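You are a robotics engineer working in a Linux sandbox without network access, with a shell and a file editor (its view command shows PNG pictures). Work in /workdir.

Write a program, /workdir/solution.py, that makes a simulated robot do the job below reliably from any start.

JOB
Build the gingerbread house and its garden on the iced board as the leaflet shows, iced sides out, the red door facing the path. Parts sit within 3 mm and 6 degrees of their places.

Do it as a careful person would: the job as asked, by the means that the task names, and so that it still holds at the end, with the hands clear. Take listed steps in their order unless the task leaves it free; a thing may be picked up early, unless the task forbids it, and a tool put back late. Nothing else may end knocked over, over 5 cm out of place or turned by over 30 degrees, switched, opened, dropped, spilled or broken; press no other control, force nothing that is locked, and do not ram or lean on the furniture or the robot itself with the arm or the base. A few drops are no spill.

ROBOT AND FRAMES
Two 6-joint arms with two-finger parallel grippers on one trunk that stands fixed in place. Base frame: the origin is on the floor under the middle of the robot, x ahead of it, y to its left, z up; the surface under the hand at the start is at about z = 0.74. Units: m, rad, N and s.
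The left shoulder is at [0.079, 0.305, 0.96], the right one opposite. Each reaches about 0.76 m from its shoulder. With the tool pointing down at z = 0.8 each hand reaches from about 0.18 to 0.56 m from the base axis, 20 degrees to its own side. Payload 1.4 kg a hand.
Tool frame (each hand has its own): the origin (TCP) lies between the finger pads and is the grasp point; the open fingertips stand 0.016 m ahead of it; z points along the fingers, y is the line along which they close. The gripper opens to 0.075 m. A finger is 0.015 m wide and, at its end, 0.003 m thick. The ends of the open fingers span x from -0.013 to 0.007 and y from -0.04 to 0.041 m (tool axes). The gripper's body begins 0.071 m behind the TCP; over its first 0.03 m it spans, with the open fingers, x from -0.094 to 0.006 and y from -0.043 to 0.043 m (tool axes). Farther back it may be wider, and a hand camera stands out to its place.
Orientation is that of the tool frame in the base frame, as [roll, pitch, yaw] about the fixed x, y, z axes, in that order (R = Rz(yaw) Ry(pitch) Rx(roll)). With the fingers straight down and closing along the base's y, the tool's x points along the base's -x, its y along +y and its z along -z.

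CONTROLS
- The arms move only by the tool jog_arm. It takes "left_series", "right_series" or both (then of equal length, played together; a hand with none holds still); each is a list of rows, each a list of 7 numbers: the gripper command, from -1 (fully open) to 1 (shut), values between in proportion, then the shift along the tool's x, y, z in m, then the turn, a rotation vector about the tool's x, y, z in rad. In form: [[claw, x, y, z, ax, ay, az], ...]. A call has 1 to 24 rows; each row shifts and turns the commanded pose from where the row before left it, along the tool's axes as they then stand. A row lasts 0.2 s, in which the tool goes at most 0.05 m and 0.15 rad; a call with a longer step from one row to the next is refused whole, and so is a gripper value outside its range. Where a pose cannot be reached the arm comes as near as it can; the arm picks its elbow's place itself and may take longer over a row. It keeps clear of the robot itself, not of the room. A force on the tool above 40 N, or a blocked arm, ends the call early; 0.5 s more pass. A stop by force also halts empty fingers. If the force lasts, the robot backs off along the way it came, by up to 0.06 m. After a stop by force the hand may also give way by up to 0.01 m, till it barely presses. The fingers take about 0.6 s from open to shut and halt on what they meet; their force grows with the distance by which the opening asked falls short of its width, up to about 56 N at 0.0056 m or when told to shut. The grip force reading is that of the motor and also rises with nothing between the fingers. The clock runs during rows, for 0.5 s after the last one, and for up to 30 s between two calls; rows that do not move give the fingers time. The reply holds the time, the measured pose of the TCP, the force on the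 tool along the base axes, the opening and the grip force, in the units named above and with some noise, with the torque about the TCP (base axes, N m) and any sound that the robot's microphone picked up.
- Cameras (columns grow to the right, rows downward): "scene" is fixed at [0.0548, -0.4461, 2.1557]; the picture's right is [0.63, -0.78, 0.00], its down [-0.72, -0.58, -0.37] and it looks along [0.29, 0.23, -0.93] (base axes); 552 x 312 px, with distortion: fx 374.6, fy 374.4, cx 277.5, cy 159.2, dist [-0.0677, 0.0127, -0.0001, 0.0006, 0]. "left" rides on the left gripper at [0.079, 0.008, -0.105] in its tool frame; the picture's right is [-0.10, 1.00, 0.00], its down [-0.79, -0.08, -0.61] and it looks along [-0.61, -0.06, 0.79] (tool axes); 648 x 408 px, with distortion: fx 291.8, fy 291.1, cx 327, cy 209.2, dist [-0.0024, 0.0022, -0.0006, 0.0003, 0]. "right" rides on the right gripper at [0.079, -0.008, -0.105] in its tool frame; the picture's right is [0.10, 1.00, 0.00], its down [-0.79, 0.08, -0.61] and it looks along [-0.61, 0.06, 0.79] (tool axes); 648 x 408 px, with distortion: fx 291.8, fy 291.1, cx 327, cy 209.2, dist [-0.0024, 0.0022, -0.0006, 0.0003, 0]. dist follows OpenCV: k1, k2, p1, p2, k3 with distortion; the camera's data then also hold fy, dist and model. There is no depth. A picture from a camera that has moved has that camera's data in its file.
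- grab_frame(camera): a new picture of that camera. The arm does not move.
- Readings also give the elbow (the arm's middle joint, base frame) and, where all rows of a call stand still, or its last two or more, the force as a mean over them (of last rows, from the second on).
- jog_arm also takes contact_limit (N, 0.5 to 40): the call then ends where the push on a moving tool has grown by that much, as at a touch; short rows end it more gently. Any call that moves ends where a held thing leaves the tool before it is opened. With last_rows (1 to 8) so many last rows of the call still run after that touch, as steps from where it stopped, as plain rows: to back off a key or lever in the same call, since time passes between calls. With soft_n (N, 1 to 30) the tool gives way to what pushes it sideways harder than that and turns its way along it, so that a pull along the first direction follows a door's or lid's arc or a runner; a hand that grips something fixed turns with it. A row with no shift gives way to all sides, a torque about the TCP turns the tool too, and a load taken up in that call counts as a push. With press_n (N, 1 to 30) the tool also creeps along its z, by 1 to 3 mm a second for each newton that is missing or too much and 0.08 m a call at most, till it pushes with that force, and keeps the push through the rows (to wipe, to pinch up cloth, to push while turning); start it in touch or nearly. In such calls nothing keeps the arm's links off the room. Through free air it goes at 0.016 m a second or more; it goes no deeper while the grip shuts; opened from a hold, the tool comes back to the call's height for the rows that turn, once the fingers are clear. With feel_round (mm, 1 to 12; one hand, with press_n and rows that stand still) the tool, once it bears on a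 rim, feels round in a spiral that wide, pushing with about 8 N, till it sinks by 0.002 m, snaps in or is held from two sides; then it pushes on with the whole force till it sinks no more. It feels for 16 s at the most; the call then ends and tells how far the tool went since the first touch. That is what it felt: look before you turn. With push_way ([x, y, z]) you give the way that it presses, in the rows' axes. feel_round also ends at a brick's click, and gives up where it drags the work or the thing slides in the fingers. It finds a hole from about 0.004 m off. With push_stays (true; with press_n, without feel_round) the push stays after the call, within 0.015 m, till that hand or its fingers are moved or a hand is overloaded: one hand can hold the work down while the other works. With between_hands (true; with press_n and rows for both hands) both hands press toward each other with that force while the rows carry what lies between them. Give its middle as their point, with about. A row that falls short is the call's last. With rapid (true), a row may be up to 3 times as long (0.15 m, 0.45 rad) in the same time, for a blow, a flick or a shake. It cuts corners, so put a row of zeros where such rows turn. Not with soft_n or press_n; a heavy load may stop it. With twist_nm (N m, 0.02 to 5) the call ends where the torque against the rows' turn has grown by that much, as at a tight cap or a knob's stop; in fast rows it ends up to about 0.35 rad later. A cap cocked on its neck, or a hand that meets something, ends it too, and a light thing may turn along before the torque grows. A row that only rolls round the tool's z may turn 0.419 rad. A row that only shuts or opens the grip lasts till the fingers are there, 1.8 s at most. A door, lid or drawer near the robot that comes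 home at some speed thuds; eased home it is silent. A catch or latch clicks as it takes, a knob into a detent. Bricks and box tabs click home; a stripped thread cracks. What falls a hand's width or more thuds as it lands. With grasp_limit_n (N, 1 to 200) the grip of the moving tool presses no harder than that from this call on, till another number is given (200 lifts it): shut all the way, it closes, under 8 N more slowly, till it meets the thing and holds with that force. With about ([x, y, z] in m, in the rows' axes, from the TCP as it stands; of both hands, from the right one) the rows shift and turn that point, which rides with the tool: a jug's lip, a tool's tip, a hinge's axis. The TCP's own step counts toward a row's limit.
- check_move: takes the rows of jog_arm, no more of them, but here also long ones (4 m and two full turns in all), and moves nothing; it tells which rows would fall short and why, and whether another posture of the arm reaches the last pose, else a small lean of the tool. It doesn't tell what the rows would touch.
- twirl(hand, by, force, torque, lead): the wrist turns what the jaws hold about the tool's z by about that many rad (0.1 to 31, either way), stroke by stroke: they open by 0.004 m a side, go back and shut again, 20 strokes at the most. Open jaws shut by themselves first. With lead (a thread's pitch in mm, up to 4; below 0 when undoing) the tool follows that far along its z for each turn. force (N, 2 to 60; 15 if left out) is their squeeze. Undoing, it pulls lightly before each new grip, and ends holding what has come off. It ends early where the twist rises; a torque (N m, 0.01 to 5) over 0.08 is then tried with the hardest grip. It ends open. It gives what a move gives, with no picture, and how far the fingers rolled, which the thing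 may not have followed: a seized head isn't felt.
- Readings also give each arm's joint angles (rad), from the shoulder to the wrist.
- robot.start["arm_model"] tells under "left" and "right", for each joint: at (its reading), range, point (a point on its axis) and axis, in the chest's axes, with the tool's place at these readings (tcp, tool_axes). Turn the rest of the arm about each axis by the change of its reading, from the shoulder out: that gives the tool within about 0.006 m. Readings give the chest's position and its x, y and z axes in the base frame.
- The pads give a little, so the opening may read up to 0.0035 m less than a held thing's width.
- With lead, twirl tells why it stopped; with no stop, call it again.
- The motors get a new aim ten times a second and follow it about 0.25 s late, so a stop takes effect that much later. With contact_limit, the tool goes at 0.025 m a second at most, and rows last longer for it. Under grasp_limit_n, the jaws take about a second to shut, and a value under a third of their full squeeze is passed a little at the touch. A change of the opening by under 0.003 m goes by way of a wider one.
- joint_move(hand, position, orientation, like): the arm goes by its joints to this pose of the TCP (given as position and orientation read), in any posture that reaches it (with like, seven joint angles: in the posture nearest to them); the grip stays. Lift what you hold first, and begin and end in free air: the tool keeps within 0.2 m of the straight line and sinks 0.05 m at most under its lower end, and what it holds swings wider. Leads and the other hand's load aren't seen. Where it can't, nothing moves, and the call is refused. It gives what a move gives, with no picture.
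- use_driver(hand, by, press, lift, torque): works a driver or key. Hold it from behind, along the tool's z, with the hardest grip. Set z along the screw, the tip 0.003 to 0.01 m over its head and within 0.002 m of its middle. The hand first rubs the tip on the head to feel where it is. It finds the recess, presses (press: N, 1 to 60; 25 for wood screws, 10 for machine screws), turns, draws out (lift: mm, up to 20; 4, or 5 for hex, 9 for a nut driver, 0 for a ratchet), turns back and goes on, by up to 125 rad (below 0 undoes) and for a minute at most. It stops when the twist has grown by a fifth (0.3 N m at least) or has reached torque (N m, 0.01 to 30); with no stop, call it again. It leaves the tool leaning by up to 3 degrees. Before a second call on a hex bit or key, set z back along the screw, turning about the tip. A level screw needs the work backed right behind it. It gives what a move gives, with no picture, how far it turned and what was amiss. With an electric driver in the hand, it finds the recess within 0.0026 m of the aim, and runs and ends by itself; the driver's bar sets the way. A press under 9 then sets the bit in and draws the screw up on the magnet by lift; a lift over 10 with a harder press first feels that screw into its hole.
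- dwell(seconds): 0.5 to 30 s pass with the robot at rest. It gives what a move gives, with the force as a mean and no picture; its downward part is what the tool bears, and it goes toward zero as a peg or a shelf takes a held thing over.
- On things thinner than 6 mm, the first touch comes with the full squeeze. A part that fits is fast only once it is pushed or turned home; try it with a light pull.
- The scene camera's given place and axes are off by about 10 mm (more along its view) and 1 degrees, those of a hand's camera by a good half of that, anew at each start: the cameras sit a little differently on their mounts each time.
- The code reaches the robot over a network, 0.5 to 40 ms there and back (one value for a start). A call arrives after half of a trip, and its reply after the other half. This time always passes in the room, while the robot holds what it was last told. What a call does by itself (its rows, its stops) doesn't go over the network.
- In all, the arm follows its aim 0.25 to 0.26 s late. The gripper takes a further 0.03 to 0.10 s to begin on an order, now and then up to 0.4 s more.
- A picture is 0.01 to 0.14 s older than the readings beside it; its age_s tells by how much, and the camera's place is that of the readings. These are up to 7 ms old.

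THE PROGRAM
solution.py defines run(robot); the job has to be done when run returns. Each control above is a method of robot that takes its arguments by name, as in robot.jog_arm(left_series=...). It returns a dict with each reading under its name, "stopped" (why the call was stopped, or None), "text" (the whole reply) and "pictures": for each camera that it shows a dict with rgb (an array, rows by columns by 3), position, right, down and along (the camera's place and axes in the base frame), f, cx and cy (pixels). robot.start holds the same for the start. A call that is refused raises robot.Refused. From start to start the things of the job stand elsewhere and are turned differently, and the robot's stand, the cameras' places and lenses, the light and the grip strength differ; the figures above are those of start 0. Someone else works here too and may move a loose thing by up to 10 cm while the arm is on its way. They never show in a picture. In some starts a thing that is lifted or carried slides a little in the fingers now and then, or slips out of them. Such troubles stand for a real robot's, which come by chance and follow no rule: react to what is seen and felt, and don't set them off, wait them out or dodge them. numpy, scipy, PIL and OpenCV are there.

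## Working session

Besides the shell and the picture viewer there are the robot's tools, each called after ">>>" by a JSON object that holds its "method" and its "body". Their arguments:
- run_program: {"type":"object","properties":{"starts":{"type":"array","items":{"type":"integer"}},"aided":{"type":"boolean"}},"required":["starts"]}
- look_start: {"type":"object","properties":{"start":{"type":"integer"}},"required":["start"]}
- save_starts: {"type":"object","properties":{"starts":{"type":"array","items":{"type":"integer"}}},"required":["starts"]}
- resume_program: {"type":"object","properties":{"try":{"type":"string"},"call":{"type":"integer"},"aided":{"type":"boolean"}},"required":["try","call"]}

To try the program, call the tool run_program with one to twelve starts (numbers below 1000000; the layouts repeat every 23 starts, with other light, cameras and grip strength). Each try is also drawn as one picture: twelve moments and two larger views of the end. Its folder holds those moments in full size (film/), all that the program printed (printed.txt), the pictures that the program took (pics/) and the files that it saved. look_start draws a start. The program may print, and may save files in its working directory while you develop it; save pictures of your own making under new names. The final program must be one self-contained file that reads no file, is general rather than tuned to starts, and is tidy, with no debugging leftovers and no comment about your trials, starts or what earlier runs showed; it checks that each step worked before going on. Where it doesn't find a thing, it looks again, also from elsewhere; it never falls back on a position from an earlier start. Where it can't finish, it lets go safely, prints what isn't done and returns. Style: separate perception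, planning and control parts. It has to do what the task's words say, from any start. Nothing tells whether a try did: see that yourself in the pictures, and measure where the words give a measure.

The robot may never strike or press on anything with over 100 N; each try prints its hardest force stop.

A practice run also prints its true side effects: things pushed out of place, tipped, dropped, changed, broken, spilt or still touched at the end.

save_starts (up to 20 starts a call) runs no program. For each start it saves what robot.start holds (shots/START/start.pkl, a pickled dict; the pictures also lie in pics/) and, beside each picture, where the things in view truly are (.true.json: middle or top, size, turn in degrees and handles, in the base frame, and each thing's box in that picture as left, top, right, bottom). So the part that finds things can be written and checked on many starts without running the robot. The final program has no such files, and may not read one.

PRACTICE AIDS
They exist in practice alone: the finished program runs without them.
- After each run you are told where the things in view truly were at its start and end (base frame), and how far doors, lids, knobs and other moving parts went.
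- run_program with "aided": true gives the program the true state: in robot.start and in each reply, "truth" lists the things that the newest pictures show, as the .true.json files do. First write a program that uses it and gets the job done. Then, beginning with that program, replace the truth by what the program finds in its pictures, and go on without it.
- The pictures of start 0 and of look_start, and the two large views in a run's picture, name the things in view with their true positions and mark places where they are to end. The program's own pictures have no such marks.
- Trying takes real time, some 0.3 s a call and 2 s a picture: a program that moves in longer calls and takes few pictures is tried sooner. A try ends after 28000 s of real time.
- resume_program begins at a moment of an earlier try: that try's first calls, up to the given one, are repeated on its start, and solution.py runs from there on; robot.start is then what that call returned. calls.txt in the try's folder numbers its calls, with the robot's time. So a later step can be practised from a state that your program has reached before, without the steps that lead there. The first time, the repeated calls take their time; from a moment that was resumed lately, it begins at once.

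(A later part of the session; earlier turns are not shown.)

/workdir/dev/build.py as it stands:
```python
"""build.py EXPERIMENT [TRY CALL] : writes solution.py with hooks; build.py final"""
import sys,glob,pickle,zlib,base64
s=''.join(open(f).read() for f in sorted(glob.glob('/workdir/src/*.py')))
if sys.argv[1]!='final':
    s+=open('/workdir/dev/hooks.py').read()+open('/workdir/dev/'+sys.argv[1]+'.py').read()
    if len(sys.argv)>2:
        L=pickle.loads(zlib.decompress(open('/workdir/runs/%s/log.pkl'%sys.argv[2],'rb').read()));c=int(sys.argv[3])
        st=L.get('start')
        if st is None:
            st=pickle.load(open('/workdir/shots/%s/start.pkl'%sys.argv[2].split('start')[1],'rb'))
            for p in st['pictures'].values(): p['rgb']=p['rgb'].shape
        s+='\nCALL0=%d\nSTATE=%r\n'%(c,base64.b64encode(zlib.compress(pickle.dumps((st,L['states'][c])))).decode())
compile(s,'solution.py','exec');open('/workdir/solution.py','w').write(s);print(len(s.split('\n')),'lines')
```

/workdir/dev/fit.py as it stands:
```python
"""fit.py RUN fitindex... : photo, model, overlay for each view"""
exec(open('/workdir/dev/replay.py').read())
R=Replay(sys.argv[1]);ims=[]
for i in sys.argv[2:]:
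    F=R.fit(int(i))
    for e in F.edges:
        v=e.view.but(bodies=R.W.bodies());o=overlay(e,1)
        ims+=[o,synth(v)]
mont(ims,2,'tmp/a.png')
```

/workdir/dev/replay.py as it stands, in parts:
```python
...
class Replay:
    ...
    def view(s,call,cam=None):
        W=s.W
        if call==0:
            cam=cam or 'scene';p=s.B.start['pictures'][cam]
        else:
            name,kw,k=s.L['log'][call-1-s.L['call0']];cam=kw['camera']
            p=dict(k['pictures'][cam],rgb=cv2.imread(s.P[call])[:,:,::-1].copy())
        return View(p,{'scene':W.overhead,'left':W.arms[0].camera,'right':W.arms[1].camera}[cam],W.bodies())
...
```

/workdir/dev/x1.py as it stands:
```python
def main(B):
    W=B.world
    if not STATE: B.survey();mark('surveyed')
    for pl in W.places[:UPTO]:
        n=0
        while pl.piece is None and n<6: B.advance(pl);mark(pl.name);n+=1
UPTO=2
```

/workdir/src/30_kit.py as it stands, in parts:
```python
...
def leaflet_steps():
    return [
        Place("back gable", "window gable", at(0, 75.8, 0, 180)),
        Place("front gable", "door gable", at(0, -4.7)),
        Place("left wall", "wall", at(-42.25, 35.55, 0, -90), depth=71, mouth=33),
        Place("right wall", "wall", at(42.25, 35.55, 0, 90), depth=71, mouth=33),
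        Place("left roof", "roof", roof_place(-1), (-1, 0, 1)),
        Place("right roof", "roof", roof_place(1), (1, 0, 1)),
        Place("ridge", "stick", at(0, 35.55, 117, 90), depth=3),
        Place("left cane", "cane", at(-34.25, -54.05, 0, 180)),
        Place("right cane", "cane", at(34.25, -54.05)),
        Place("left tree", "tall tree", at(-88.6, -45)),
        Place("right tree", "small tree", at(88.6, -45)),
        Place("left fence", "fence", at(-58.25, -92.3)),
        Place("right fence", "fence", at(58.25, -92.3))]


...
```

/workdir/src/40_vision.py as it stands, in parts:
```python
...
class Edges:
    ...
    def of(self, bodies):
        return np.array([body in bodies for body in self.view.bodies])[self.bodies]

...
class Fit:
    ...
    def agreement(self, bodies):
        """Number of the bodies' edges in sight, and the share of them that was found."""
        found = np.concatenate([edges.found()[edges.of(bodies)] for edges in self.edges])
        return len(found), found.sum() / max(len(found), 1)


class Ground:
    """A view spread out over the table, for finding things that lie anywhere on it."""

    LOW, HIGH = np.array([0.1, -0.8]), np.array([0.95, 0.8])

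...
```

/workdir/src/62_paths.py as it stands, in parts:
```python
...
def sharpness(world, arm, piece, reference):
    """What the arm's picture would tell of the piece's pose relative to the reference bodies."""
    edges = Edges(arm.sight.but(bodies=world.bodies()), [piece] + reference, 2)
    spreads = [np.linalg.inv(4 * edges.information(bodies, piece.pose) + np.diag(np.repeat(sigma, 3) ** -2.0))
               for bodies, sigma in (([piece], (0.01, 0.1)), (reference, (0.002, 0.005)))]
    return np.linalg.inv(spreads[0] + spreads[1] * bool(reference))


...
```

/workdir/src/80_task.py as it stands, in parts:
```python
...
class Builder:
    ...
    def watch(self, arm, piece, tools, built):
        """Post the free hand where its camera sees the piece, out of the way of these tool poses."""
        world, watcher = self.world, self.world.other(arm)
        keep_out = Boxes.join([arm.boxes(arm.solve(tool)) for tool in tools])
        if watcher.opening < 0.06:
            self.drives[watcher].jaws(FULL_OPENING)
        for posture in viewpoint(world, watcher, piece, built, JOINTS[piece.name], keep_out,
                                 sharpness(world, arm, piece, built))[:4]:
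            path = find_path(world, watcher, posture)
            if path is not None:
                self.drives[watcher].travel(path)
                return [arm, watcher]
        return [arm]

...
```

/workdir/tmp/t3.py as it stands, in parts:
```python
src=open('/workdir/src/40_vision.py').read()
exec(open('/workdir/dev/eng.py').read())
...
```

>>> {"method": "resume_program", "body": {"try": "031_start2", "call": 26, "aided": true}}

```text
start 2: the program ran to its end; ended at 195 s after 91 calls; force stops 0; side effects: none; picture: runs/033_start2/film.png
truly, at the start (base frame, m): gingerbread door gable middle [0.514, 0.335, 0.806], turned -79.0 degrees; gingerbread window gable middle [0.542, 0.195, 0.806], turned -79.0 degrees; gingerbread side wall middle [0.408, 0.313, 0.775], turned -79.0 degrees; gingerbread side wall middle [0.436, 0.174, 0.775], turned -79.0 degrees; gingerbread roof panel middle [0.461, 0.324, 0.79], turned -79.0 degrees; gingerbread roof panel middle [0.489, 0.185, 0.79], turned -79.0 degrees; peppermint stick middle [0.53, -0.442, 0.771], turned -8.0 degrees; tall gingerbread tree middle [0.49, -0.358, 0.791], turned -98.0 degrees; small gingerbread tree middle [0.481, -0.432, 0.781], turned -98.0 degrees; gingerbread fence middle [0.437, -0.349, 0.769], turned -98.0 degrees; gingerbread fence middle [0.427, -0.427, 0.769], turned -98.0 degrees; candy cane middle [0.418, -0.491, 0.784], turned -98.0 degrees; candy cane middle [0.47, -0.508, 0.784], turned -98.0 degrees; wall panel rack middle [0.475, 0.254, 0.749], turned -79.0 degrees; garden piece rack middle [0.478, -0.435, 0.755], turned -98.0 degrees
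truly, at the end (base frame, m): gingerbread door gable middle [0.5, -0.099, 0.815], turned -90.0 degrees; gingerbread window gable middle [0.58, -0.1, 0.815], turned 90.0 degrees; gingerbread side wall middle [0.408, 0.313, 0.775], turned -79.0 degrees; gingerbread side wall middle [0.437, 0.174, 0.775], turned -79.0 degrees; gingerbread roof panel middle [0.461, 0.324, 0.79], turned -79.0 degrees; gingerbread roof panel middle [0.489, 0.185, 0.79], turned -79.0 degrees; peppermint stick middle [0.53, -0.442, 0.771], turned -8.0 degrees; tall gingerbread tree middle [0.49, -0.358, 0.791], turned -98.0 degrees; small gingerbread tree middle [0.481, -0.432, 0.781], turned -98.0 degrees; gingerbread fence middle [0.437, -0.349, 0.769], turned -98.0 degrees; gingerbread fence middle [0.427, -0.427, 0.769], turned -98.0 degrees; candy cane middle [0.418, -0.491, 0.784], turned -98.0 degrees; candy cane middle [0.47, -0.508, 0.784], turned -98.0 degrees; iced house board middle [0.505, -0.1, 0.753], turned -90.0 degrees; garden piece rack middle [0.478, -0.435, 0.755], turned -98.0 degrees; wall panel rack middle [0.475, 0.254, 0.749], turned -79.0 degrees
(-0.0 0.9 20.3) (0.0 0.8 20.4) 
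   77 peck (1.1 0.4 11.0) (1.1 0.4 10.7) F [-0.7, 0.5, 1.5] sq 5.0
   78 hover (-0.9 -0.8 9.9) (-0.9 -0.9 10.3) 
   79 peck (0.3 -0.4 1.0) (0.3 -0.4 1.1) F [0.1, -0.3, 0.3] sq 4.4
   fit8 F 80l 81r: window gable 489/0.75, board 829/0.93 | left hand 0.8/2
   81 seen (0.6 0.3 1.1) (0.6 0.2 1.1) 
   fit9 F 84l 85r: board 902/0.94, window gable 428/0.83 | left hand 1.4/3, window gable 0.9/3
   85 placed (0.7 -0.1 0.5) (0.7 -0.3 0.5) 
== call 85 t=150 real=184 back gable
 > take: cost 0.8 ['l(w7 at -19,69 z[0.7, 0.0, -0.7] y[0.0, 1.0, 0.0] c0.6)']
   fit10 N 89l: panel rack 134/0.23, door gable 198/0.71, roof 200/0.94, roof 51/1.00, wall 187/0.97, wall 21/0.95 | left hand 1.0/7, panel rack 0.9/5
   fit11 F 92l: panel rack 144/0.40, door gable 250/0.87, roof 247/0.99, roof 43/1.00, wall 194/0.93 | left hand 1.1/4, panel rack 2.3/3
   94 pinch left 6.7 -> 6.8 mm 5.5 N
   held off plan by [ 0.7 -0.3 -0.1  4.  -0.1 -5.7]
== call 95 t=165 real=202 front gable
 > insert: cost 0.2 ['l(w7 at -20,68 z[0.7, -0.0, -0.7] y[-0.0, 1.0, -0.0] c0.0)']
   fit12 N 100l 101r: door gable 730/0.88, board 1585/0.82, window gable 346/0.88 | left hand 2.1/5, right hand 2.3/6, door gable 0.9/7
   fit13 F 103l 104r: door gable 723/0.86, board 1578/0.82, window gable 349/0.85 | 
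   104 hover (-0.1 1.6 19.6) (-0.1 1.9 19.3) 
   105 peck (2.3 1.8 11.0) (2.3 1.8 11.4) F [0.3, 0.8, 2.4] sq 4.9
   106 hover (-1.0 -0.9 16.2) (-1.0 -0.8 16.0) 
   107 peck (2.6 2.9 10.5) (2.6 2.8 11.0) F [-2.0, 1.9, 2.7] sq 4.8
   fit14 F 108l 109r: door gable 681/0.87, board 1608/0.82, window gable 356/0.89 | left hand 0.9/2
   109 seen (2.6 3.6 11.4) (2.6 3.6 11.4) 
   110 hover (-2.2 -2.1 13.1) (-2.2 -1.9 12.9) 
   111 peck (-1.2 -0.5 1.5) (-1.2 -0.3 1.6) F [0.0, -0.4, -0.7] sq 5.3
   fit15 F 112l 113r: door gable 654/0.86, board 1682/0.82, window gable 393/0.85 | left hand 1.0/1
   113 seen (-0.8 -0.1 1.0) (-0.8 0.2 1.0) 
   fit16 F 116l 117r: board 1589/0.78, door gable 722/0.90, window gable 331/0.89 | left hand 0.9/1, door gable 0.8/4
   117 placed (-0.7 0.1 0.1) (-0.7 0.3 0.1) 
== call 117 t=195 real=272 front gable
== call 117 t=195 real=272 end; pictures 30
left flaws [ -0.1  -0.5   2.8   4.  -17.   -1.3   0.6   8.3  24.8 -30.7  14.4  77.9   2.9  -0.    0.2   0.1   0.6   0.7] droop [ 0.2 -1.8 -5.5 -0.7  0.6 -0.9]
right flaws [ -1.9   1.7  -1.5  -5.6 -17.7   8.5   2.4  10.   -0.6 -19.   47.7  41.3   2.7  -0.2   0.2   0.4   1.5  -0.1] droop [ 0.8 -2.7 -1.3 -0.7  0.5 -0.1]
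```

```bash
cd /workdir; head -32 runs/033_start2/printed.txt | cut -c1-240; sed -i 's/^UPTO=.*/UPTO=13/' dev/x1.py; python3 dev/build.py x1 033_start2 117
```

```text
 > hand_over: cost 9.9 ['l(w7 at 55,42 z[-0.0, 0.0, -1.0] y[0.0, -1.0, -0.0] c0.0)', 'r(w7 at -46,18 z[0.9, 0.0, -0.5] y[-0.0, -1.0, -0.0] c0.6)', 'l(w7 at 24,61 z[-1.0, 0.0, -0.3] y[-0.0, -1.0, -0.0] c0.8)']
   fit0 N 30r: window gable 251/0.92, right finger 171/0.89, right finger 185/0.85, left finger 87/0.61 | left hand 5.4/4, right hand 1.8/4, window gable 1.4/23
   fit1 N 34r 35l: window gable 223/0.76, right finger 110/0.98, right finger 135/0.76, left finger 72/0.64, left finger 90/0.72 | left hand 1.2/5, right hand 1.0/3, window gable 0.3/15
   fit2 F 39r 40l: window gable 286/0.84, right finger 112/0.93, right finger 136/0.79, left finger 73/0.59, left finger 88/0.72 | left hand 0.8/1, right hand 1.1/3
   45 pinch right 6.7 -> 7.1 mm 5.4 N
   held off plan by [-1.2  1.5 -2.2 -8.8  0.3 -3.2]
== call 47 t=93 real=63 back gable
 > hand_over: cost 5.1 ['r(w7 at -49,18 z[0.9, -0.0, -0.5] y[-0.0, -1.0, 0.0] c0.0)', 'l(w7 at 24,61 z[-1.0, 0.0, -0.3] y[-0.0, -1.0, -0.0] c0.8)']
   fit3 N 53l: window gable 271/0.94, left finger 154/0.89, left finger 147/0.70, right finger 19/1.00, right finger 101/0.74 | left hand 4.6/5, right hand 3.3/4, window gable 3.4/7
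   fit4 N 58l 59r: window gable 333/0.74, left finger 62/1.00, left finger 64/0.84, right finger 129/0.58, right finger 74/0.58 | left hand 1.1/2, right hand 1.1/2, window gable 2.0/5
   fit5 F 63l 64r: window gable 405/0.74, left finger 64/0.77, left finger 111/0.71, right finger 127/0.61, right finger 70/0.54 | left hand 0.8/3
   66 pinch left 6.7 -> 7.0 mm 5.8 N
   held off plan by [ 0.1  0.1  0.3  1.2 -5.9  6. ]
== call 68 t=128 real=137 back gable
 > insert: cost 0.7 ['l(w7 at 24,60 z[-1.0, 0.0, -0.3] y[-0.0, -1.0, 0.0] c0.0)']
   fit6 N 72l 73r: window gable 499/0.75, board 983/0.96 | left hand 2.4/4, right hand 0.7/9, window gable 1.6/13
   fit7 F 75l 76r: window gable 494/0.74, board 985/0.96 | left hand 0.9/2
   76 hover (-0.0 0.9 20.3) (0.0 0.8 20.4) 
   77 peck (1.1 0.4 11.0) (1.1 0.4 10.7) F [-0.7, 0.5, 1.5] sq 5.0
   78 hover (-0.9 -0.8 9.9) (-0.9 -0.9 10.3) 
   79 peck (0.3 -0.4 1.0) (0.3 -0.4 1.1) F [0.1, -0.3, 0.3] sq 4.4
   fit8 F 80l 81r: window gable 489/0.75, board 829/0.93 | left hand 0.8/2
   81 seen (0.6 0.3 1.1) (0.6 0.2 1.1) 
   fit9 F 84l 85r: board 902/0.94, window gable 428/0.83 | left hand 1.4/3, window gable 0.9/3
   85 placed (0.7 -0.1 0.5) (0.7 -0.3 0.5) 
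== call 85 t=150 real=184 back gable
 > take: cost 0.8 ['l(w7 at -19,69 z[0.7, 0.0, -0.7] y[0.0, 1.0, 0.0] c0.6)']
   fit10 N 89l: panel rack 134/0.23, door gable 198/0.71, roof 200/0.94, roof 51/1.00, wall 187/0.97, wall 21/0.95 | left hand 1.0/7, panel rack 0.9/5
   fit11 F 92l: panel rack 144/0.40, door gable 250/0.87, roof 247/0.99, roof 43/1.00, wall 194/0.93 | left hand 1.1/4, panel rack 2.3/3
   94 pinch left 6.7 -> 6.8 mm 5.5 N
   held off plan by [ 0.7 -0.3 -0.1  4.  -0.1 -5.7]
== call 95 t=165 real=202 front gable
2116 lines
```

>>> {"method": "resume_program", "body": {"try": "033_start2", "call": 117, "aided": true}}

```text
start 2: the program ran to its end; ended at 280 s after 56 calls; force stops 0; side effects: gb wall is still touched; picture: runs/034_start2/film.png
truly, at the start (base frame, m): gingerbread door gable middle [0.514, 0.335, 0.806], turned -79.0 degrees; gingerbread window gable middle [0.542, 0.195, 0.806], turned -79.0 degrees; gingerbread side wall middle [0.408, 0.313, 0.775], turned -79.0 degrees; gingerbread side wall middle [0.436, 0.174, 0.775], turned -79.0 degrees; gingerbread roof panel middle [0.461, 0.324, 0.79], turned -79.0 degrees; gingerbread roof panel middle [0.489, 0.185, 0.79], turned -79.0 degrees; peppermint stick middle [0.53, -0.442, 0.771], turned -8.0 degrees; tall gingerbread tree middle [0.49, -0.358, 0.791], turned -98.0 degrees; small gingerbread tree middle [0.481, -0.432, 0.781], turned -98.0 degrees; gingerbread fence middle [0.437, -0.349, 0.769], turned -98.0 degrees; gingerbread fence middle [0.427, -0.427, 0.769], turned -98.0 degrees; candy cane middle [0.418, -0.491, 0.784], turned -98.0 degrees; candy cane middle [0.47, -0.508, 0.784], turned -98.0 degrees; wall panel rack middle [0.475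, 0.254, 0.749], turned -79.0 degrees; garden piece rack middle [0.478, -0.435, 0.755], turned -98.0 degrees
truly, at the end (base frame, m): gingerbread door gable middle [0.5, -0.1, 0.815], turned -89.0 degrees; gingerbread window gable middle [0.58, -0.1, 0.815], turned 91.0 degrees; gingerbread side wall middle [0.539, -0.058, 0.796], turned -180.0 degrees; gingerbread side wall middle [0.437, 0.174, 0.775], turned -79.0 degrees; gingerbread roof panel middle [0.461, 0.324, 0.79], turned -79.0 degrees; gingerbread roof panel middle [0.489, 0.185, 0.79], turned -79.0 degrees; peppermint stick middle [0.53, -0.442, 0.771], turned -8.0 degrees; tall gingerbread tree middle [0.49, -0.358, 0.791], turned -98.0 degrees; small gingerbread tree middle [0.481, -0.432, 0.781], turned -98.0 degrees; gingerbread fence middle [0.437, -0.349, 0.769], turned -98.0 degrees; gingerbread fence middle [0.427, -0.427, 0.769], turned -98.0 degrees; candy cane middle [0.418, -0.491, 0.784], turned -98.0 degrees; candy cane middle [0.47, -0.508, 0.784], turned -98.0 degrees; iced house board middle [0.505, -0.1, 0.753], turned -90.0 degrees; wall panel rack middle [0.475, 0.254, 0.749], turned -79.0 degrees; gingerbread leaflet middle [0.784, -0.348, 0.873], turned -93.0 degrees
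) (-0.9 1.0 29.2) F [-1.3, -1.6, 0.8] sq 4.9
   fit8 F 164r 165l: wall 170/0.71, board 612/1.00, door gable 1296/0.76, window gable 121/0.82 | right hand 1.7/2
   165 seen (-2.5 0.9 28.7) (-2.6 0.9 28.3) 
   165 hover (-2.5 0.9 28.7) (-2.6 0.9 28.3) 
   166 peck (-3.5 3.0 28.0) (-3.3 3.1 26.8) F [1.9, 0.3, 4.0] sq 4.5
   167 hover (-1.9 0.3 32.0) (-1.6 0.3 31.9) 
   168 peck (-1.4 0.5 23.8) (-1.3 0.5 23.6) F [-0.1, 0.5, 0.2] sq 5.0
   168 hover (-1.4 0.5 23.8) (-1.3 0.5 23.6) 
   169 peck (-0.6 0.4 15.9) (-0.6 0.4 15.8) F [0.2, 0.1, 0.3] sq 4.8
   169 hover (-0.6 0.4 15.9) (-0.6 0.4 15.8) 
   170 peck (-0.7 0.7 8.8) (-0.6 0.7 8.7) F [-1.1, -0.7, 0.6] sq 5.4
   170 hover (-0.7 0.7 8.8) (-0.6 0.7 8.7) 
   171 peck (-0.1 0.3 1.6) (-0.1 0.3 1.3) F [-0.1, -0.1, 1.0] sq 4.5
   fit9 F 172r 173l: wall 139/0.36, board 671/0.89, door gable 1993/0.74, window gable 20/0.85 | right hand 0.9/3
   fit10 R 172r 173l: wall 140/0.31, board 670/0.88, door gable 2003/0.75, window gable 23/0.87 | right hand 0.9/3, wall 1.7/5
Traceback (most recent call last):
  File "solution.py", line 2100, in run
    try: main(B)
         ~~~~^^^
  File "solution.py", line 2111, in main
    while pl.piece is None and n<6: B.advance(pl);mark(pl.name);n+=1
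                                    ~~~~~~~~~^^^^
  File "solution.py", line 2013, in advance
    self.insert(holder, place, planner.leaves(holder, place, hold)[1][0])
    ~~~~~~~~~~~^^^^^^^^^^^^^^^^^^^^^^^^^^^^^^^^^^^^^^^^^^^^^^^^^^^^^^^^^^
  File "solution.py", line 2082, in g
    print(' > %s: cost %.1f %s'%(name,s.route.cost,[desc(*h) for h in s.route.holds]));r=f(s,*a)
                                                                                         ~^^^^^^
  File "solution.py", line 1972, in insert
    look()
    ~~~~^^
  File "solution.py", line 1957, in look
    self.look_at_held(piece, cameras, world.on(world.board), stages)
    ~~~~~~~~~~~~~~~~~^^^^^^^^^^^^^^^^^^^^^^^^^^^^^^^^^^^^^^^^^^^^^^^
  File "solution.py", line 1873, in look_at_held
    raise Stuck("the %s is not in the fingers as it was" % piece.name)
<run_path>.Stuck: the wall is not in the fingers as it was

== call 173 t=280 real=161 end; pictures 17
left flaws [ -0.7   0.4  -1.7   1.1 -18.2  -5.5   1.6   8.   12.9 -19.2  18.2  79.5   3.   -0.6   0.2  -0.3   1.2   0.8] droop [ 0.2 -2.9 -5.6  0.5  0.9 -2.7]
right flaws [ -2.6  -0.4  -1.3  -7.8 -12.2   9.7   2.8   2.8   2.6 -20.1  47.7  44.4   3.5   0.5   1.    0.1   1.7   2.1] droop [ 0.4 -6.7  0.2 -2.2 -1.5  0.9]
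```

```bash
cd /workdir; head -42 runs/034_start2/printed.txt | cut -c1-220; python3 dev/fit.py 034 7 9
```

```text
 > take: cost 6.5 ['l(w7 at -52,42 z[0.7, 0.0, -0.7] y[-0.0, -1.0, -0.0] c0.8)', 'r(w7 at -3,53 z[-0.5, 0.0, -0.9] y[-0.0, -1.0, -0.0] c1.2)']
   fit0 N 122l: panel rack 282/0.27, roof 727/0.88, wall 158/0.52 | left hand 4.6/2, panel rack 2.3/5
   fit1 F 125l: panel rack 225/0.01, roof 1113/0.85, roof 19/0.79, wall 241/0.65 | left hand 1.5/2, panel rack 0.9/4
   127 pinch left 6.7 -> 6.6 mm 4.8 N
   held off plan by [-0.6 -0.4  0.9 -2.2 -3.1 -0.3]
== call 128 t=219 real=34 left wall
 > hand_over: cost 5.8 ['l(w7 at -51,41 z[0.7, -0.0, -0.7] y[-0.0, -1.0, 0.0] c0.0)', 'r(w7 at -3,53 z[-0.5, 0.0, -0.9] y[-0.0, -1.0, -0.0] c1.2)']
   fit2 N 132r: wall 346/0.92, right finger 103/0.58, right finger 186/0.75, left finger 45/0.76, left finger 16/1.00 | left hand 1.0/1, right hand 1.4/5, wall 2.6/19
   fit3 N 136r 137l: wall 389/0.79, right finger 111/0.47, right finger 92/0.75, left finger 101/0.95, left finger 98/0.87 | right hand 1.0/3, wall 0.4/19
   fit4 F 140r 141l: wall 337/0.61, right finger 163/0.60, right finger 212/0.58, left finger 97/0.84, left finger 118/0.74 | left hand 1.2/2, right hand 3.3/5
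   145 pinch right 6.7 -> 6.8 mm 4.3 N
   held off plan by [-1.  -0.4 -0.4 -1.4  0.4 -6.9]
== call 147 t=248 real=91 left wall
 > insert: cost 0.7 ['r(w7 at -4,54 z[-0.5, -0.0, -0.9] y[0.0, -1.0, -0.0] c0.0)']
   fit5 N 151r 152l: wall 273/0.85, board 622/0.96, door gable 406/0.93, window gable 318/0.92 | left hand 0.9/2, right hand 1.5/3, wall 2.9/5
   fit6 F 154r 155l: wall 208/0.73, board 646/0.99, door gable 980/0.51, window gable 192/0.77 | right hand 2.2/5
   155 hover (-3.7 -0.4 42.3) (-3.0 -0.4 42.4) 
   156 peck (-3.9 0.1 30.2) (-3.7 0.1 29.4) F [2.5, 0.5, 2.7] sq 5.3
   156 hover (-3.9 0.1 30.2) (-3.7 0.1 29.4) 
   157 peck (-1.8 2.2 27.6) (-1.8 2.2 26.8) F [0.0, -0.2, 3.1] sq 5.6
   fit7 F 158r 159l: wall 159/0.70, board 619/1.00, door gable 1309/0.59, window gable 100/0.88 | right hand 1.6/10
   159 seen (-0.6 1.5 27.1) (-0.9 1.5 26.5) 
   160 hover (0.6 0.0 33.1) (0.8 0.0 33.2) 
   161 peck (0.3 1.8 28.8) (0.3 1.8 28.2) F [-0.2, -0.6, 2.1] sq 4.7
   162 hover (-0.2 -0.1 35.6) (-0.4 -0.1 35.8) 
   163 peck (-0.8 1.0 29.6) (-0.9 1.0 29.2) F [-1.3, -1.6, 0.8] sq 4.9
   fit8 F 164r 165l: wall 170/0.71, board 612/1.00, door gable 1296/0.76, window gable 121/0.82 | right hand 1.7/2
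   165 seen (-2.5 0.9 28.7) (-2.6 0.9 28.3) 
   165 hover (-2.5 0.9 28.7) (-2.6 0.9 28.3) 
   166 peck (-3.5 3.0 28.0) (-3.3 3.1 26.8) F [1.9, 0.3, 4.0] sq 4.5
   167 hover (-1.9 0.3 32.0) (-1.6 0.3 31.9) 
   168 peck (-1.4 0.5 23.8) (-1.3 0.5 23.6) F [-0.1, 0.5, 0.2] sq 5.0
   168 hover (-1.4 0.5 23.8) (-1.3 0.5 23.6) 
   169 peck (-0.6 0.4 15.9) (-0.6 0.4 15.8) F [0.2, 0.1, 0.3] sq 4.8
   169 hover (-0.6 0.4 15.9) (-0.6 0.4 15.8) 
   170 peck (-0.7 0.7 8.8) (-0.6 0.7 8.7) F [-1.1, -0.7, 0.6] sq 5.4
   170 hover (-0.7 0.7 8.8) (-0.6 0.7 8.7) 
   171 peck (-0.1 0.3 1.6) (-0.1 0.3 1.3) F [-0.1, -0.1, 1.0] sq 4.5
   fit9 F 172r 173l: wall 139/0.36, board 671/0.89, door gable 1993/0.74, window gable 20/0.85 | right hand 0.9/3
   fit10 R 172r 173l: wall 140/0.31, board 670/0.88, door gable 2003/0.75, window gable 23/0.87 | right hand 0.9/3, wall 1.7/5
Traceback (most recent call last):
  File "solution.py", line 2100, in run
```

View /workdir/tmp/a.png

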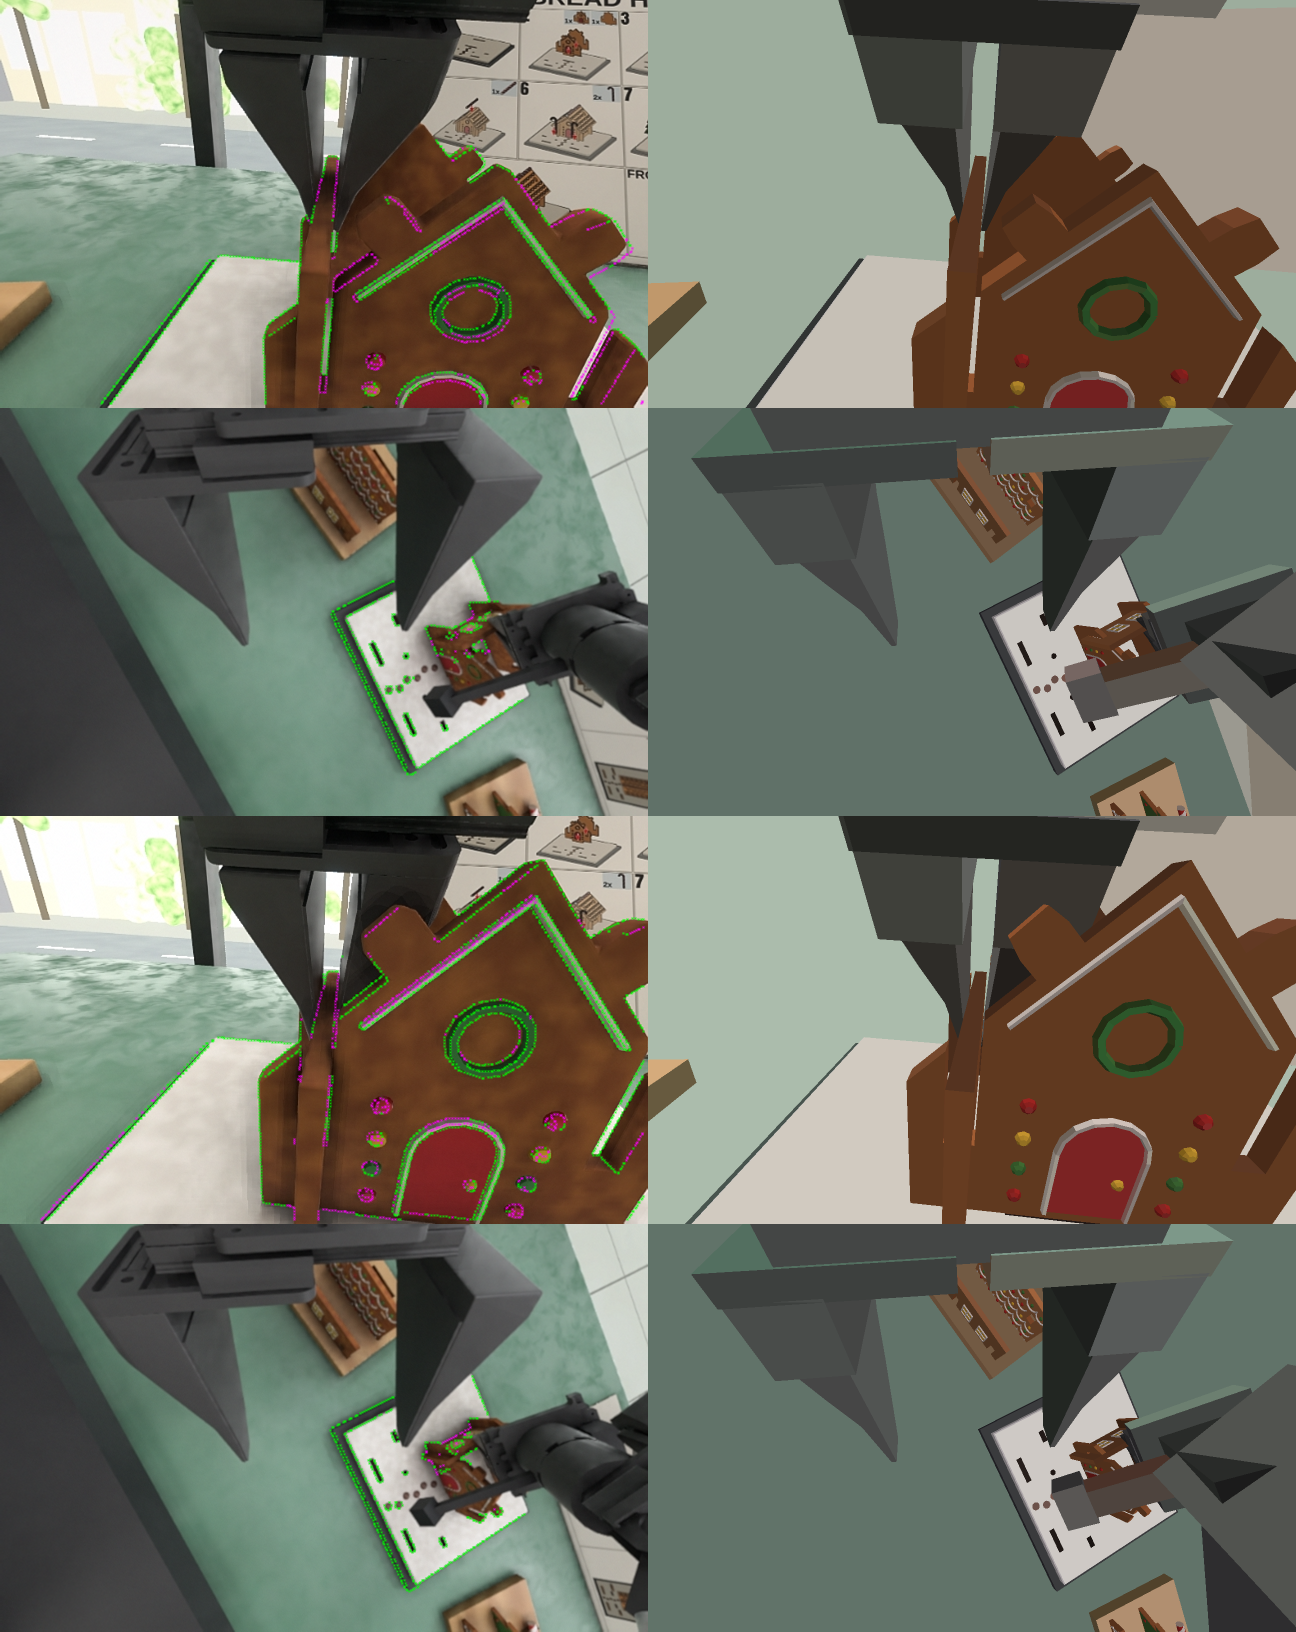

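```bash
cd /workdir; python3 - <<'E'
p='src/30_kit.py';s=open(p).read()
s=s.replace("depth=71, mouth=33","depth=71, mouth=29.5")
open(p,'w').write(s)
p='src/40_vision.py';s=open(p).read()
s=s.replace('''        """Number of the bodies' edges in sight, and the share of them that was found."""
        found = np.concatenate([edges.found()[edges.of(bodies)] for edges in self.edges])
        return len(found), found.sum() / max(len(found), 1)
''','''        """Number of the bodies' edges in sight, and the share of them that was found.

        A hand's own camera sees its load only edge-on, so another view counts first."""
        found = [edges.found()[edges.of(bodies)] for edges in self.edges]
        fair = [part for part, view in zip(found, self.views)
                if not all(body.parent is view.camera.parent for body in bodies)]
        found = np.concatenate(fair if sum(map(len, fair)) >= 40 else found)
        return len(found), found.sum() / max(len(found), 1)
''')
open(p,'w').write(s)
p='src/80_task.py';s=open(p).read()
s=s.replace("sharpness(world, arm, piece, built))[:4]","0.1 * sharpness(world, arm, piece, built))[:4]")
open(p,'w').write(s)
E
grep -n "overhead = \|parent is view.camera" src/*.py; python3 dev/build.py x1 034_start2 147
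```

```text
src/40_vision.py:386:                if not all(body.parent is view.camera.parent for body in bodies)]
src/55_world.py:18:        self.overhead = Body("scene camera", local=read_camera(start["pictures"]["scene"]))
src/80_task.py:40:        overhead = View(self.start["pictures"]["scene"], world.overhead, [])
2121 lines
```

>>> {"method": "resume_program", "body": {"try": "034_start2", "call": 147, "aided": true}}

```text
start 2: the program ran to its end; ended at 443 s after 131 calls; force stops 0; side effects: none; picture: runs/035_start2/film.png
truly, at the start (base frame, m): gingerbread door gable middle [0.514, 0.335, 0.806], turned -79.0 degrees; gingerbread window gable middle [0.542, 0.195, 0.806], turned -79.0 degrees; gingerbread side wall middle [0.408, 0.313, 0.775], turned -79.0 degrees; gingerbread side wall middle [0.436, 0.174, 0.775], turned -79.0 degrees; gingerbread roof panel middle [0.461, 0.324, 0.79], turned -79.0 degrees; gingerbread roof panel middle [0.489, 0.185, 0.79], turned -79.0 degrees; peppermint stick middle [0.53, -0.442, 0.771], turned -8.0 degrees; tall gingerbread tree middle [0.49, -0.358, 0.791], turned -98.0 degrees; small gingerbread tree middle [0.481, -0.432, 0.781], turned -98.0 degrees; gingerbread fence middle [0.437, -0.349, 0.769], turned -98.0 degrees; gingerbread fence middle [0.427, -0.427, 0.769], turned -98.0 degrees; candy cane middle [0.418, -0.491, 0.784], turned -98.0 degrees; candy cane middle [0.47, -0.508, 0.784], turned -98.0 degrees; wall panel rack middle [0.475, 0.254, 0.749], turned -79.0 degrees; garden piece rack middle [0.478, -0.435, 0.755], turned -98.0 degrees
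truly, at the end (base frame, m): gingerbread door gable middle [0.5, -0.101, 0.815], turned -89.0 degrees; gingerbread window gable middle [0.58, -0.1, 0.815], turned 91.0 degrees; gingerbread side wall middle [0.54, -0.058, 0.795], turned -180.0 degrees; gingerbread side wall middle [0.541, -0.143, 0.795], turned 0.0 degrees; gingerbread roof panel middle [0.539, -0.066, 0.845], turned -180.0 degrees; gingerbread roof panel middle [0.49, 0.185, 0.79], turned -79.0 degrees; peppermint stick middle [0.53, -0.442, 0.771], turned -8.0 degrees; tall gingerbread tree middle [0.49, -0.358, 0.791], turned -98.0 degrees; small gingerbread tree middle [0.481, -0.432, 0.781], turned -98.0 degrees; gingerbread fence middle [0.437, -0.349, 0.769], turned -98.0 degrees; gingerbread fence middle [0.427, -0.427, 0.769], turned -98.0 degrees; candy cane middle [0.418, -0.491, 0.784], turned -98.0 degrees; candy cane middle [0.47, -0.508, 0.784], turned -98.0 degrees; iced house board middle [0.505, -0.1, 0.753], turned -90.0 degrees; wall panel rack middle [0.476, 0.254, 0.749], turned -79.0 degrees; garden piece rack middle [0.478, -0.435, 0.755], turned -98.0 degrees
 267 hover (-3.6 0.8 4.0) (-3.8 0.8 4.1) 
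   268 peck (-0.8 -0.1 2.1) (0.1 -0.1 1.3) F [-2.0, 0.9, 1.3] sq 5.1
   fit21 F 269r 270l: roof 975/0.91, board 403/0.76, door gable 1198/0.54, window gable 89/0.74, wall 189/0.74, wall 81/0.96 | right hand 1.1/2
   270 seen (-1.7 -0.2 0.7) (-0.7 -0.2 0.8) 
   fit22 F 273r 274l: board 459/0.76, door gable 833/0.70, window gable 150/0.80, roof 1180/0.90, wall 180/0.71, wall 229/0.78 | roof 1.0/8
   274 placed (-1.0 -0.7 0.3) (-1.3 -0.7 0.4) 
== call 274 t=436 real=317 left roof
 > take: cost 7.0 ['l(w7 at 0,74 z[0.0, 0.0, -1.0] y[0.0, 1.0, 0.0] c0.3)', 'r(w7 at -63,39 z[1.0, 0.0, -0.3] y[0.0, 1.0, 0.0] c2.5)']
   fit23 N 278l: panel rack 179/0.01, roof 199/0.48 | left hand 1.3/1, panel rack 4.0/4
Traceback (most recent call last):
  File "solution.py", line 2105, in run
    try: main(B)
         ~~~~^^^
  File "solution.py", line 2116, in main
    while pl.piece is None and n<6: B.advance(pl);mark(pl.name);n+=1
                                    ~~~~~~~~~^^^^
  File "solution.py", line 2014, in advance
    self.take(route.holds[0][0], route.piece, route.holds[0][1])
    ~~~~~~~~~^^^^^^^^^^^^^^^^^^^^^^^^^^^^^^^^^^^^^^^^^^^^^^^^^^^
  File "solution.py", line 2087, in g
    print(' > %s: cost %.1f %s'%(name,s.route.cost,[desc(*h) for h in s.route.holds]));r=f(s,*a)
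                                                                                         ~^^^^^^
  File "solution.py", line 1908, in take
    self.close_in(arm, piece, grasp, lambda stages: self.look_at_support(arm, support, stages))
    ~~~~~~~~~~~~~^^^^^^^^^^^^^^^^^^^^^^^^^^^^^^^^^^^^^^^^^^^^^^^^^^^^^^^^^^^^^^^^^^^^^^^^^^^^^^
  File "solution.py", line 1885, in close_in
    look(NORMAL)
    ~~~~^^^^^^^^
  File "solution.py", line 1908, in <lambda>
    self.close_in(arm, piece, grasp, lambda stages: self.look_at_support(arm, support, stages))
                                                    ~~~~~~~~~~~~~~~~~~~~^^^^^^^^^^^^^^^^^^^^^^
  File "solution.py", line 1869, in look_at_support
    raise Stuck("the %s is not where it was" % support.name)
<run_path>.Stuck: the panel rack is not where it was

== call 278 t=443 real=325 end; pictures 41
left flaws [ -2.    1.8  -1.4   1.2 -17.   -5.2   1.6  10.9   7.2 -15.8  17.9  77.    3.2  -0.1   0.   -0.4   1.4   1. ] droop [ 0.3 -9.4 -0.4  0.5  1.3 -2.3]
right flaws [ -3.1  -0.2  -0.4  -6.1 -11.8  12.2   3.5   2.5   6.  -20.4  52.9  47.7   3.2   0.8   0.8   0.1   2.    1. ] droop [ 2.3 -5.1  2.8 -8.   0.9  5. ]
```

```bash
cd /workdir; grep -v "^   fit" runs/035_start2/printed.txt | head -90 | cut -c1-170; python3 dev/fit.py 035 23 22
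```

```text
 > insert: cost 0.7 ['r(w7 at -4,54 z[-0.5, -0.0, -0.9] y[0.0, -1.0, -0.0] c0.0)']
   155 hover (-3.2 -0.8 38.4) (-2.6 -0.8 38.4) 
   156 peck (-3.6 1.7 30.2) (-3.3 1.7 29.2) F [0.8, 0.6, 3.8] sq 5.1
   157 hover (-0.6 -0.6 33.2) (-0.4 -0.6 33.4) 
   158 peck (-0.8 0.8 28.6) (-0.8 0.8 28.2) F [0.7, -0.3, 1.0] sq 4.6
   160 seen (-1.1 0.8 28.0) (-1.1 0.8 27.7) 
   161 hover (0.1 -1.6 31.0) (0.2 -1.6 31.5) 
   162 peck (-1.2 1.3 27.5) (-1.1 1.3 26.8) F [0.6, -0.1, 2.0] sq 4.8
   163 hover (-0.4 0.1 32.4) (-0.4 0.1 32.4) 
   164 peck (-0.5 0.3 23.6) (-0.5 0.3 23.5) F [0.8, 0.1, 0.9] sq 4.3
   164 hover (-0.5 0.3 23.6) (-0.5 0.3 23.5) 
   165 peck (-0.1 0.3 14.6) (-0.1 0.3 14.1) F [0.8, -0.5, 0.0] sq 4.9
   165 hover (-0.1 0.3 14.6) (-0.1 0.3 14.1) 
   166 peck (0.2 0.2 5.9) (0.1 0.2 5.6) F [0.5, 0.4, 0.1] sq 5.3
   166 hover (0.2 0.2 5.9) (0.1 0.2 5.6) 
   167 peck (-0.4 1.4 1.5) (-0.5 1.4 1.1) F [0.4, 0.1, 1.6] sq 5.0
   169 seen (-0.6 1.5 0.8) (-0.7 1.5 -0.3) 
   173 placed (-0.5 0.8 0.1) (-0.5 0.8 0.2) 
== call 173 t=282 real=70 left wall
 > take: cost 10.7 ['r(w7 at 18,49 z[-0.7, 0.0, -0.7] y[-0.0, -1.0, -0.0] c0.4)', 'l(w7 at -62,54 z[1.0, 0.0, -0.3] y[0.0, 1.0, 0.0] c6.0)']
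   185 pinch right 6.7 -> 6.7 mm 5.0 N
   held off plan by [ 1.9  0.   1.2 -3.5  2.8  1.2]
== call 187 t=302 real=93 right wall
 > hand_over: cost 10.3 ['r(w7 at 19,46 z[-0.7, -0.0, -0.7] y[0.0, -1.0, 0.0] c0.0)', 'l(w7 at -62,54 z[1.0, 0.0, -0.3] y[0.0, 1.0, 0.0] c6.0)']
   202 pinch left 6.7 -> 6.8 mm 5.1 N
   held off plan by [ 1.4 -0.6  0.1  3.8 -1.1 -5.9]
== call 204 t=330 real=135 right wall
 > insert: cost 2.6 ['l(w7 at -63,53 z[1.0, -0.0, -0.3] y[0.0, 1.0, -0.0] c0.0)']
   215 hover (-1.1 -0.2 35.2) (-1.2 -0.2 34.7) 
   216 peck (-1.6 -0.3 20.3) (-1.7 -0.3 19.6) F [-1.2, 1.3, 0.4] sq 4.8
   216 hover (-1.6 -0.3 20.3) (-1.7 -0.3 19.6) 
   217 peck (0.1 1.2 7.6) (0.1 1.2 7.3) F [-1.3, 0.7, 1.1] sq 4.8
   217 hover (0.1 1.2 7.6) (0.1 1.2 7.3) 
   218 peck (0.8 2.9 -0.5) (0.3 2.9 -0.1) F [-2.1, 2.3, 0.9] sq 4.3
   220 seen (0.7 1.2 -0.0) (0.4 1.2 0.5) 
   224 placed (0.3 1.3 -0.2) (0.2 1.3 -0.1) 
== call 224 t=362 real=186 right wall
 > take: cost 5.7 ['l(w7 at -52,46 z[0.7, 0.0, -0.7] y[-0.0, -1.0, -0.0] c0.8)', 'r(w7 at -5,78 z[-0.7, 0.0, -0.7] y[-0.0, -1.0, -0.0] c0.5)']
   237 pinch left 6.7 -> 6.8 mm 5.7 N
   held off plan by [ 0.5 -0.8  0.2  1.5  4.3  1.3]
== call 238 t=388 real=216 left roof
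 > hand_over: cost 4.9 ['l(w7 at -52,47 z[0.7, 0.0, -0.7] y[0.0, -1.0, -0.0] c0.0)', 'r(w7 at -5,78 z[-0.7, 0.0, -0.7] y[-0.0, -1.0, -0.0] c0.5)']
   255 pinch right 6.7 -> 6.7 mm 4.9 N
   held off plan by [ 0.4 -0.7 -0.  -2.   1.2  0.6]
== call 257 t=414 real=268 left roof
 > insert: cost 0.3 ['r(w7 at -5,78 z[-0.7, -0.0, -0.7] y[0.0, -1.0, 0.0] c0.0)']
   266 hover (-12.6 0.8 10.5) (-13.0 0.9 11.1) 
   267 peck (-3.6 0.8 4.0) (-3.8 0.8 4.1) F [0.5, -0.5, 0.6] sq 5.3
   267 hover (-3.6 0.8 4.0) (-3.8 0.8 4.1) 
   268 peck (-0.8 -0.1 2.1) (0.1 -0.1 1.3) F [-2.0, 0.9, 1.3] sq 5.1
   270 seen (-1.7 -0.2 0.7) (-0.7 -0.2 0.8) 
   274 placed (-1.0 -0.7 0.3) (-1.3 -0.7 0.4) 
== call 274 t=436 real=317 left roof
 > take: cost 7.0 ['l(w7 at 0,74 z[0.0, 0.0, -1.0] y[0.0, 1.0, 0.0] c0.3)', 'r(w7 at -63,39 z[1.0, 0.0, -0.3] y[0.0, 1.0, 0.0] c2.5)']
Traceback (most recent call last):
  File "solution.py", line 2105, in run
    try: main(B)
         ~~~~^^^
  File "solution.py", line 2116, in main
    while pl.piece is None and n<6: B.advance(pl);mark(pl.name);n+=1
                                    ~~~~~~~~~^^^^
  File "solution.py", line 2014, in advance
    self.take(route.holds[0][0], route.piece, route.holds[0][1])
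    ~~~~~~~~~^^^^^^^^^^^^^^^^^^^^^^^^^^^^^^^^^^^^^^^^^^^^^^^^^^^
  File "solution.py", line 2087, in g
    print(' > %s: cost %.1f %s'%(name,s.route.cost,[desc(*h) for h in s.route.holds]));r=f(s,*a)
                                                                                         ~^^^^^^
  File "solution.py", line 1908, in take
    self.close_in(arm, piece, grasp, lambda stages: self.look_at_support(arm, support, stages))
    ~~~~~~~~~~~~~^^^^^^^^^^^^^^^^^^^^^^^^^^^^^^^^^^^^^^^^^^^^^^^^^^^^^^^^^^^^^^^^^^^^^^^^^^^^^^
  File "solution.py", line 1885, in close_in
    look(NORMAL)
    ~~~~^^^^^^^^
  File "solution.py", line 1908, in <lambda>
    self.close_in(arm, piece, grasp, lambda stages: self.look_at_support(arm, support, stages))
                                                    ~~~~~~~~~~~~~~~~~~~~^^^^^^^^^^^^^^^^^^^^^^
  File "solution.py", line 1869, in look_at_support
    raise Stuck("the %s is not where it was" % support.name)
<run_path>.Stuck: the panel rack is not where it was

== call 278 t=443 real=325 end; pictures 41
left flaws [ -2.    1.8  -1.4   1.2 -17.   -5.2   1.6  10.9   7.2 -15.8  17.9  77.    3.2  -0.1   0.   -0.4   1.4   1. ] droop [ 0.3 -9.4 -0.4  0.5  1.3 -2.3]
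right flaws [ -3.1  -0.2  -0.4  -6.1 -11.8  12.2   3.5   2.5   6.  -20.4  52.9  47.7   3.2   0.8   0.8   0.1   2.    1. ] droop [ 2.3 -5.1  2.8 -8.   0.9  5. ]
```

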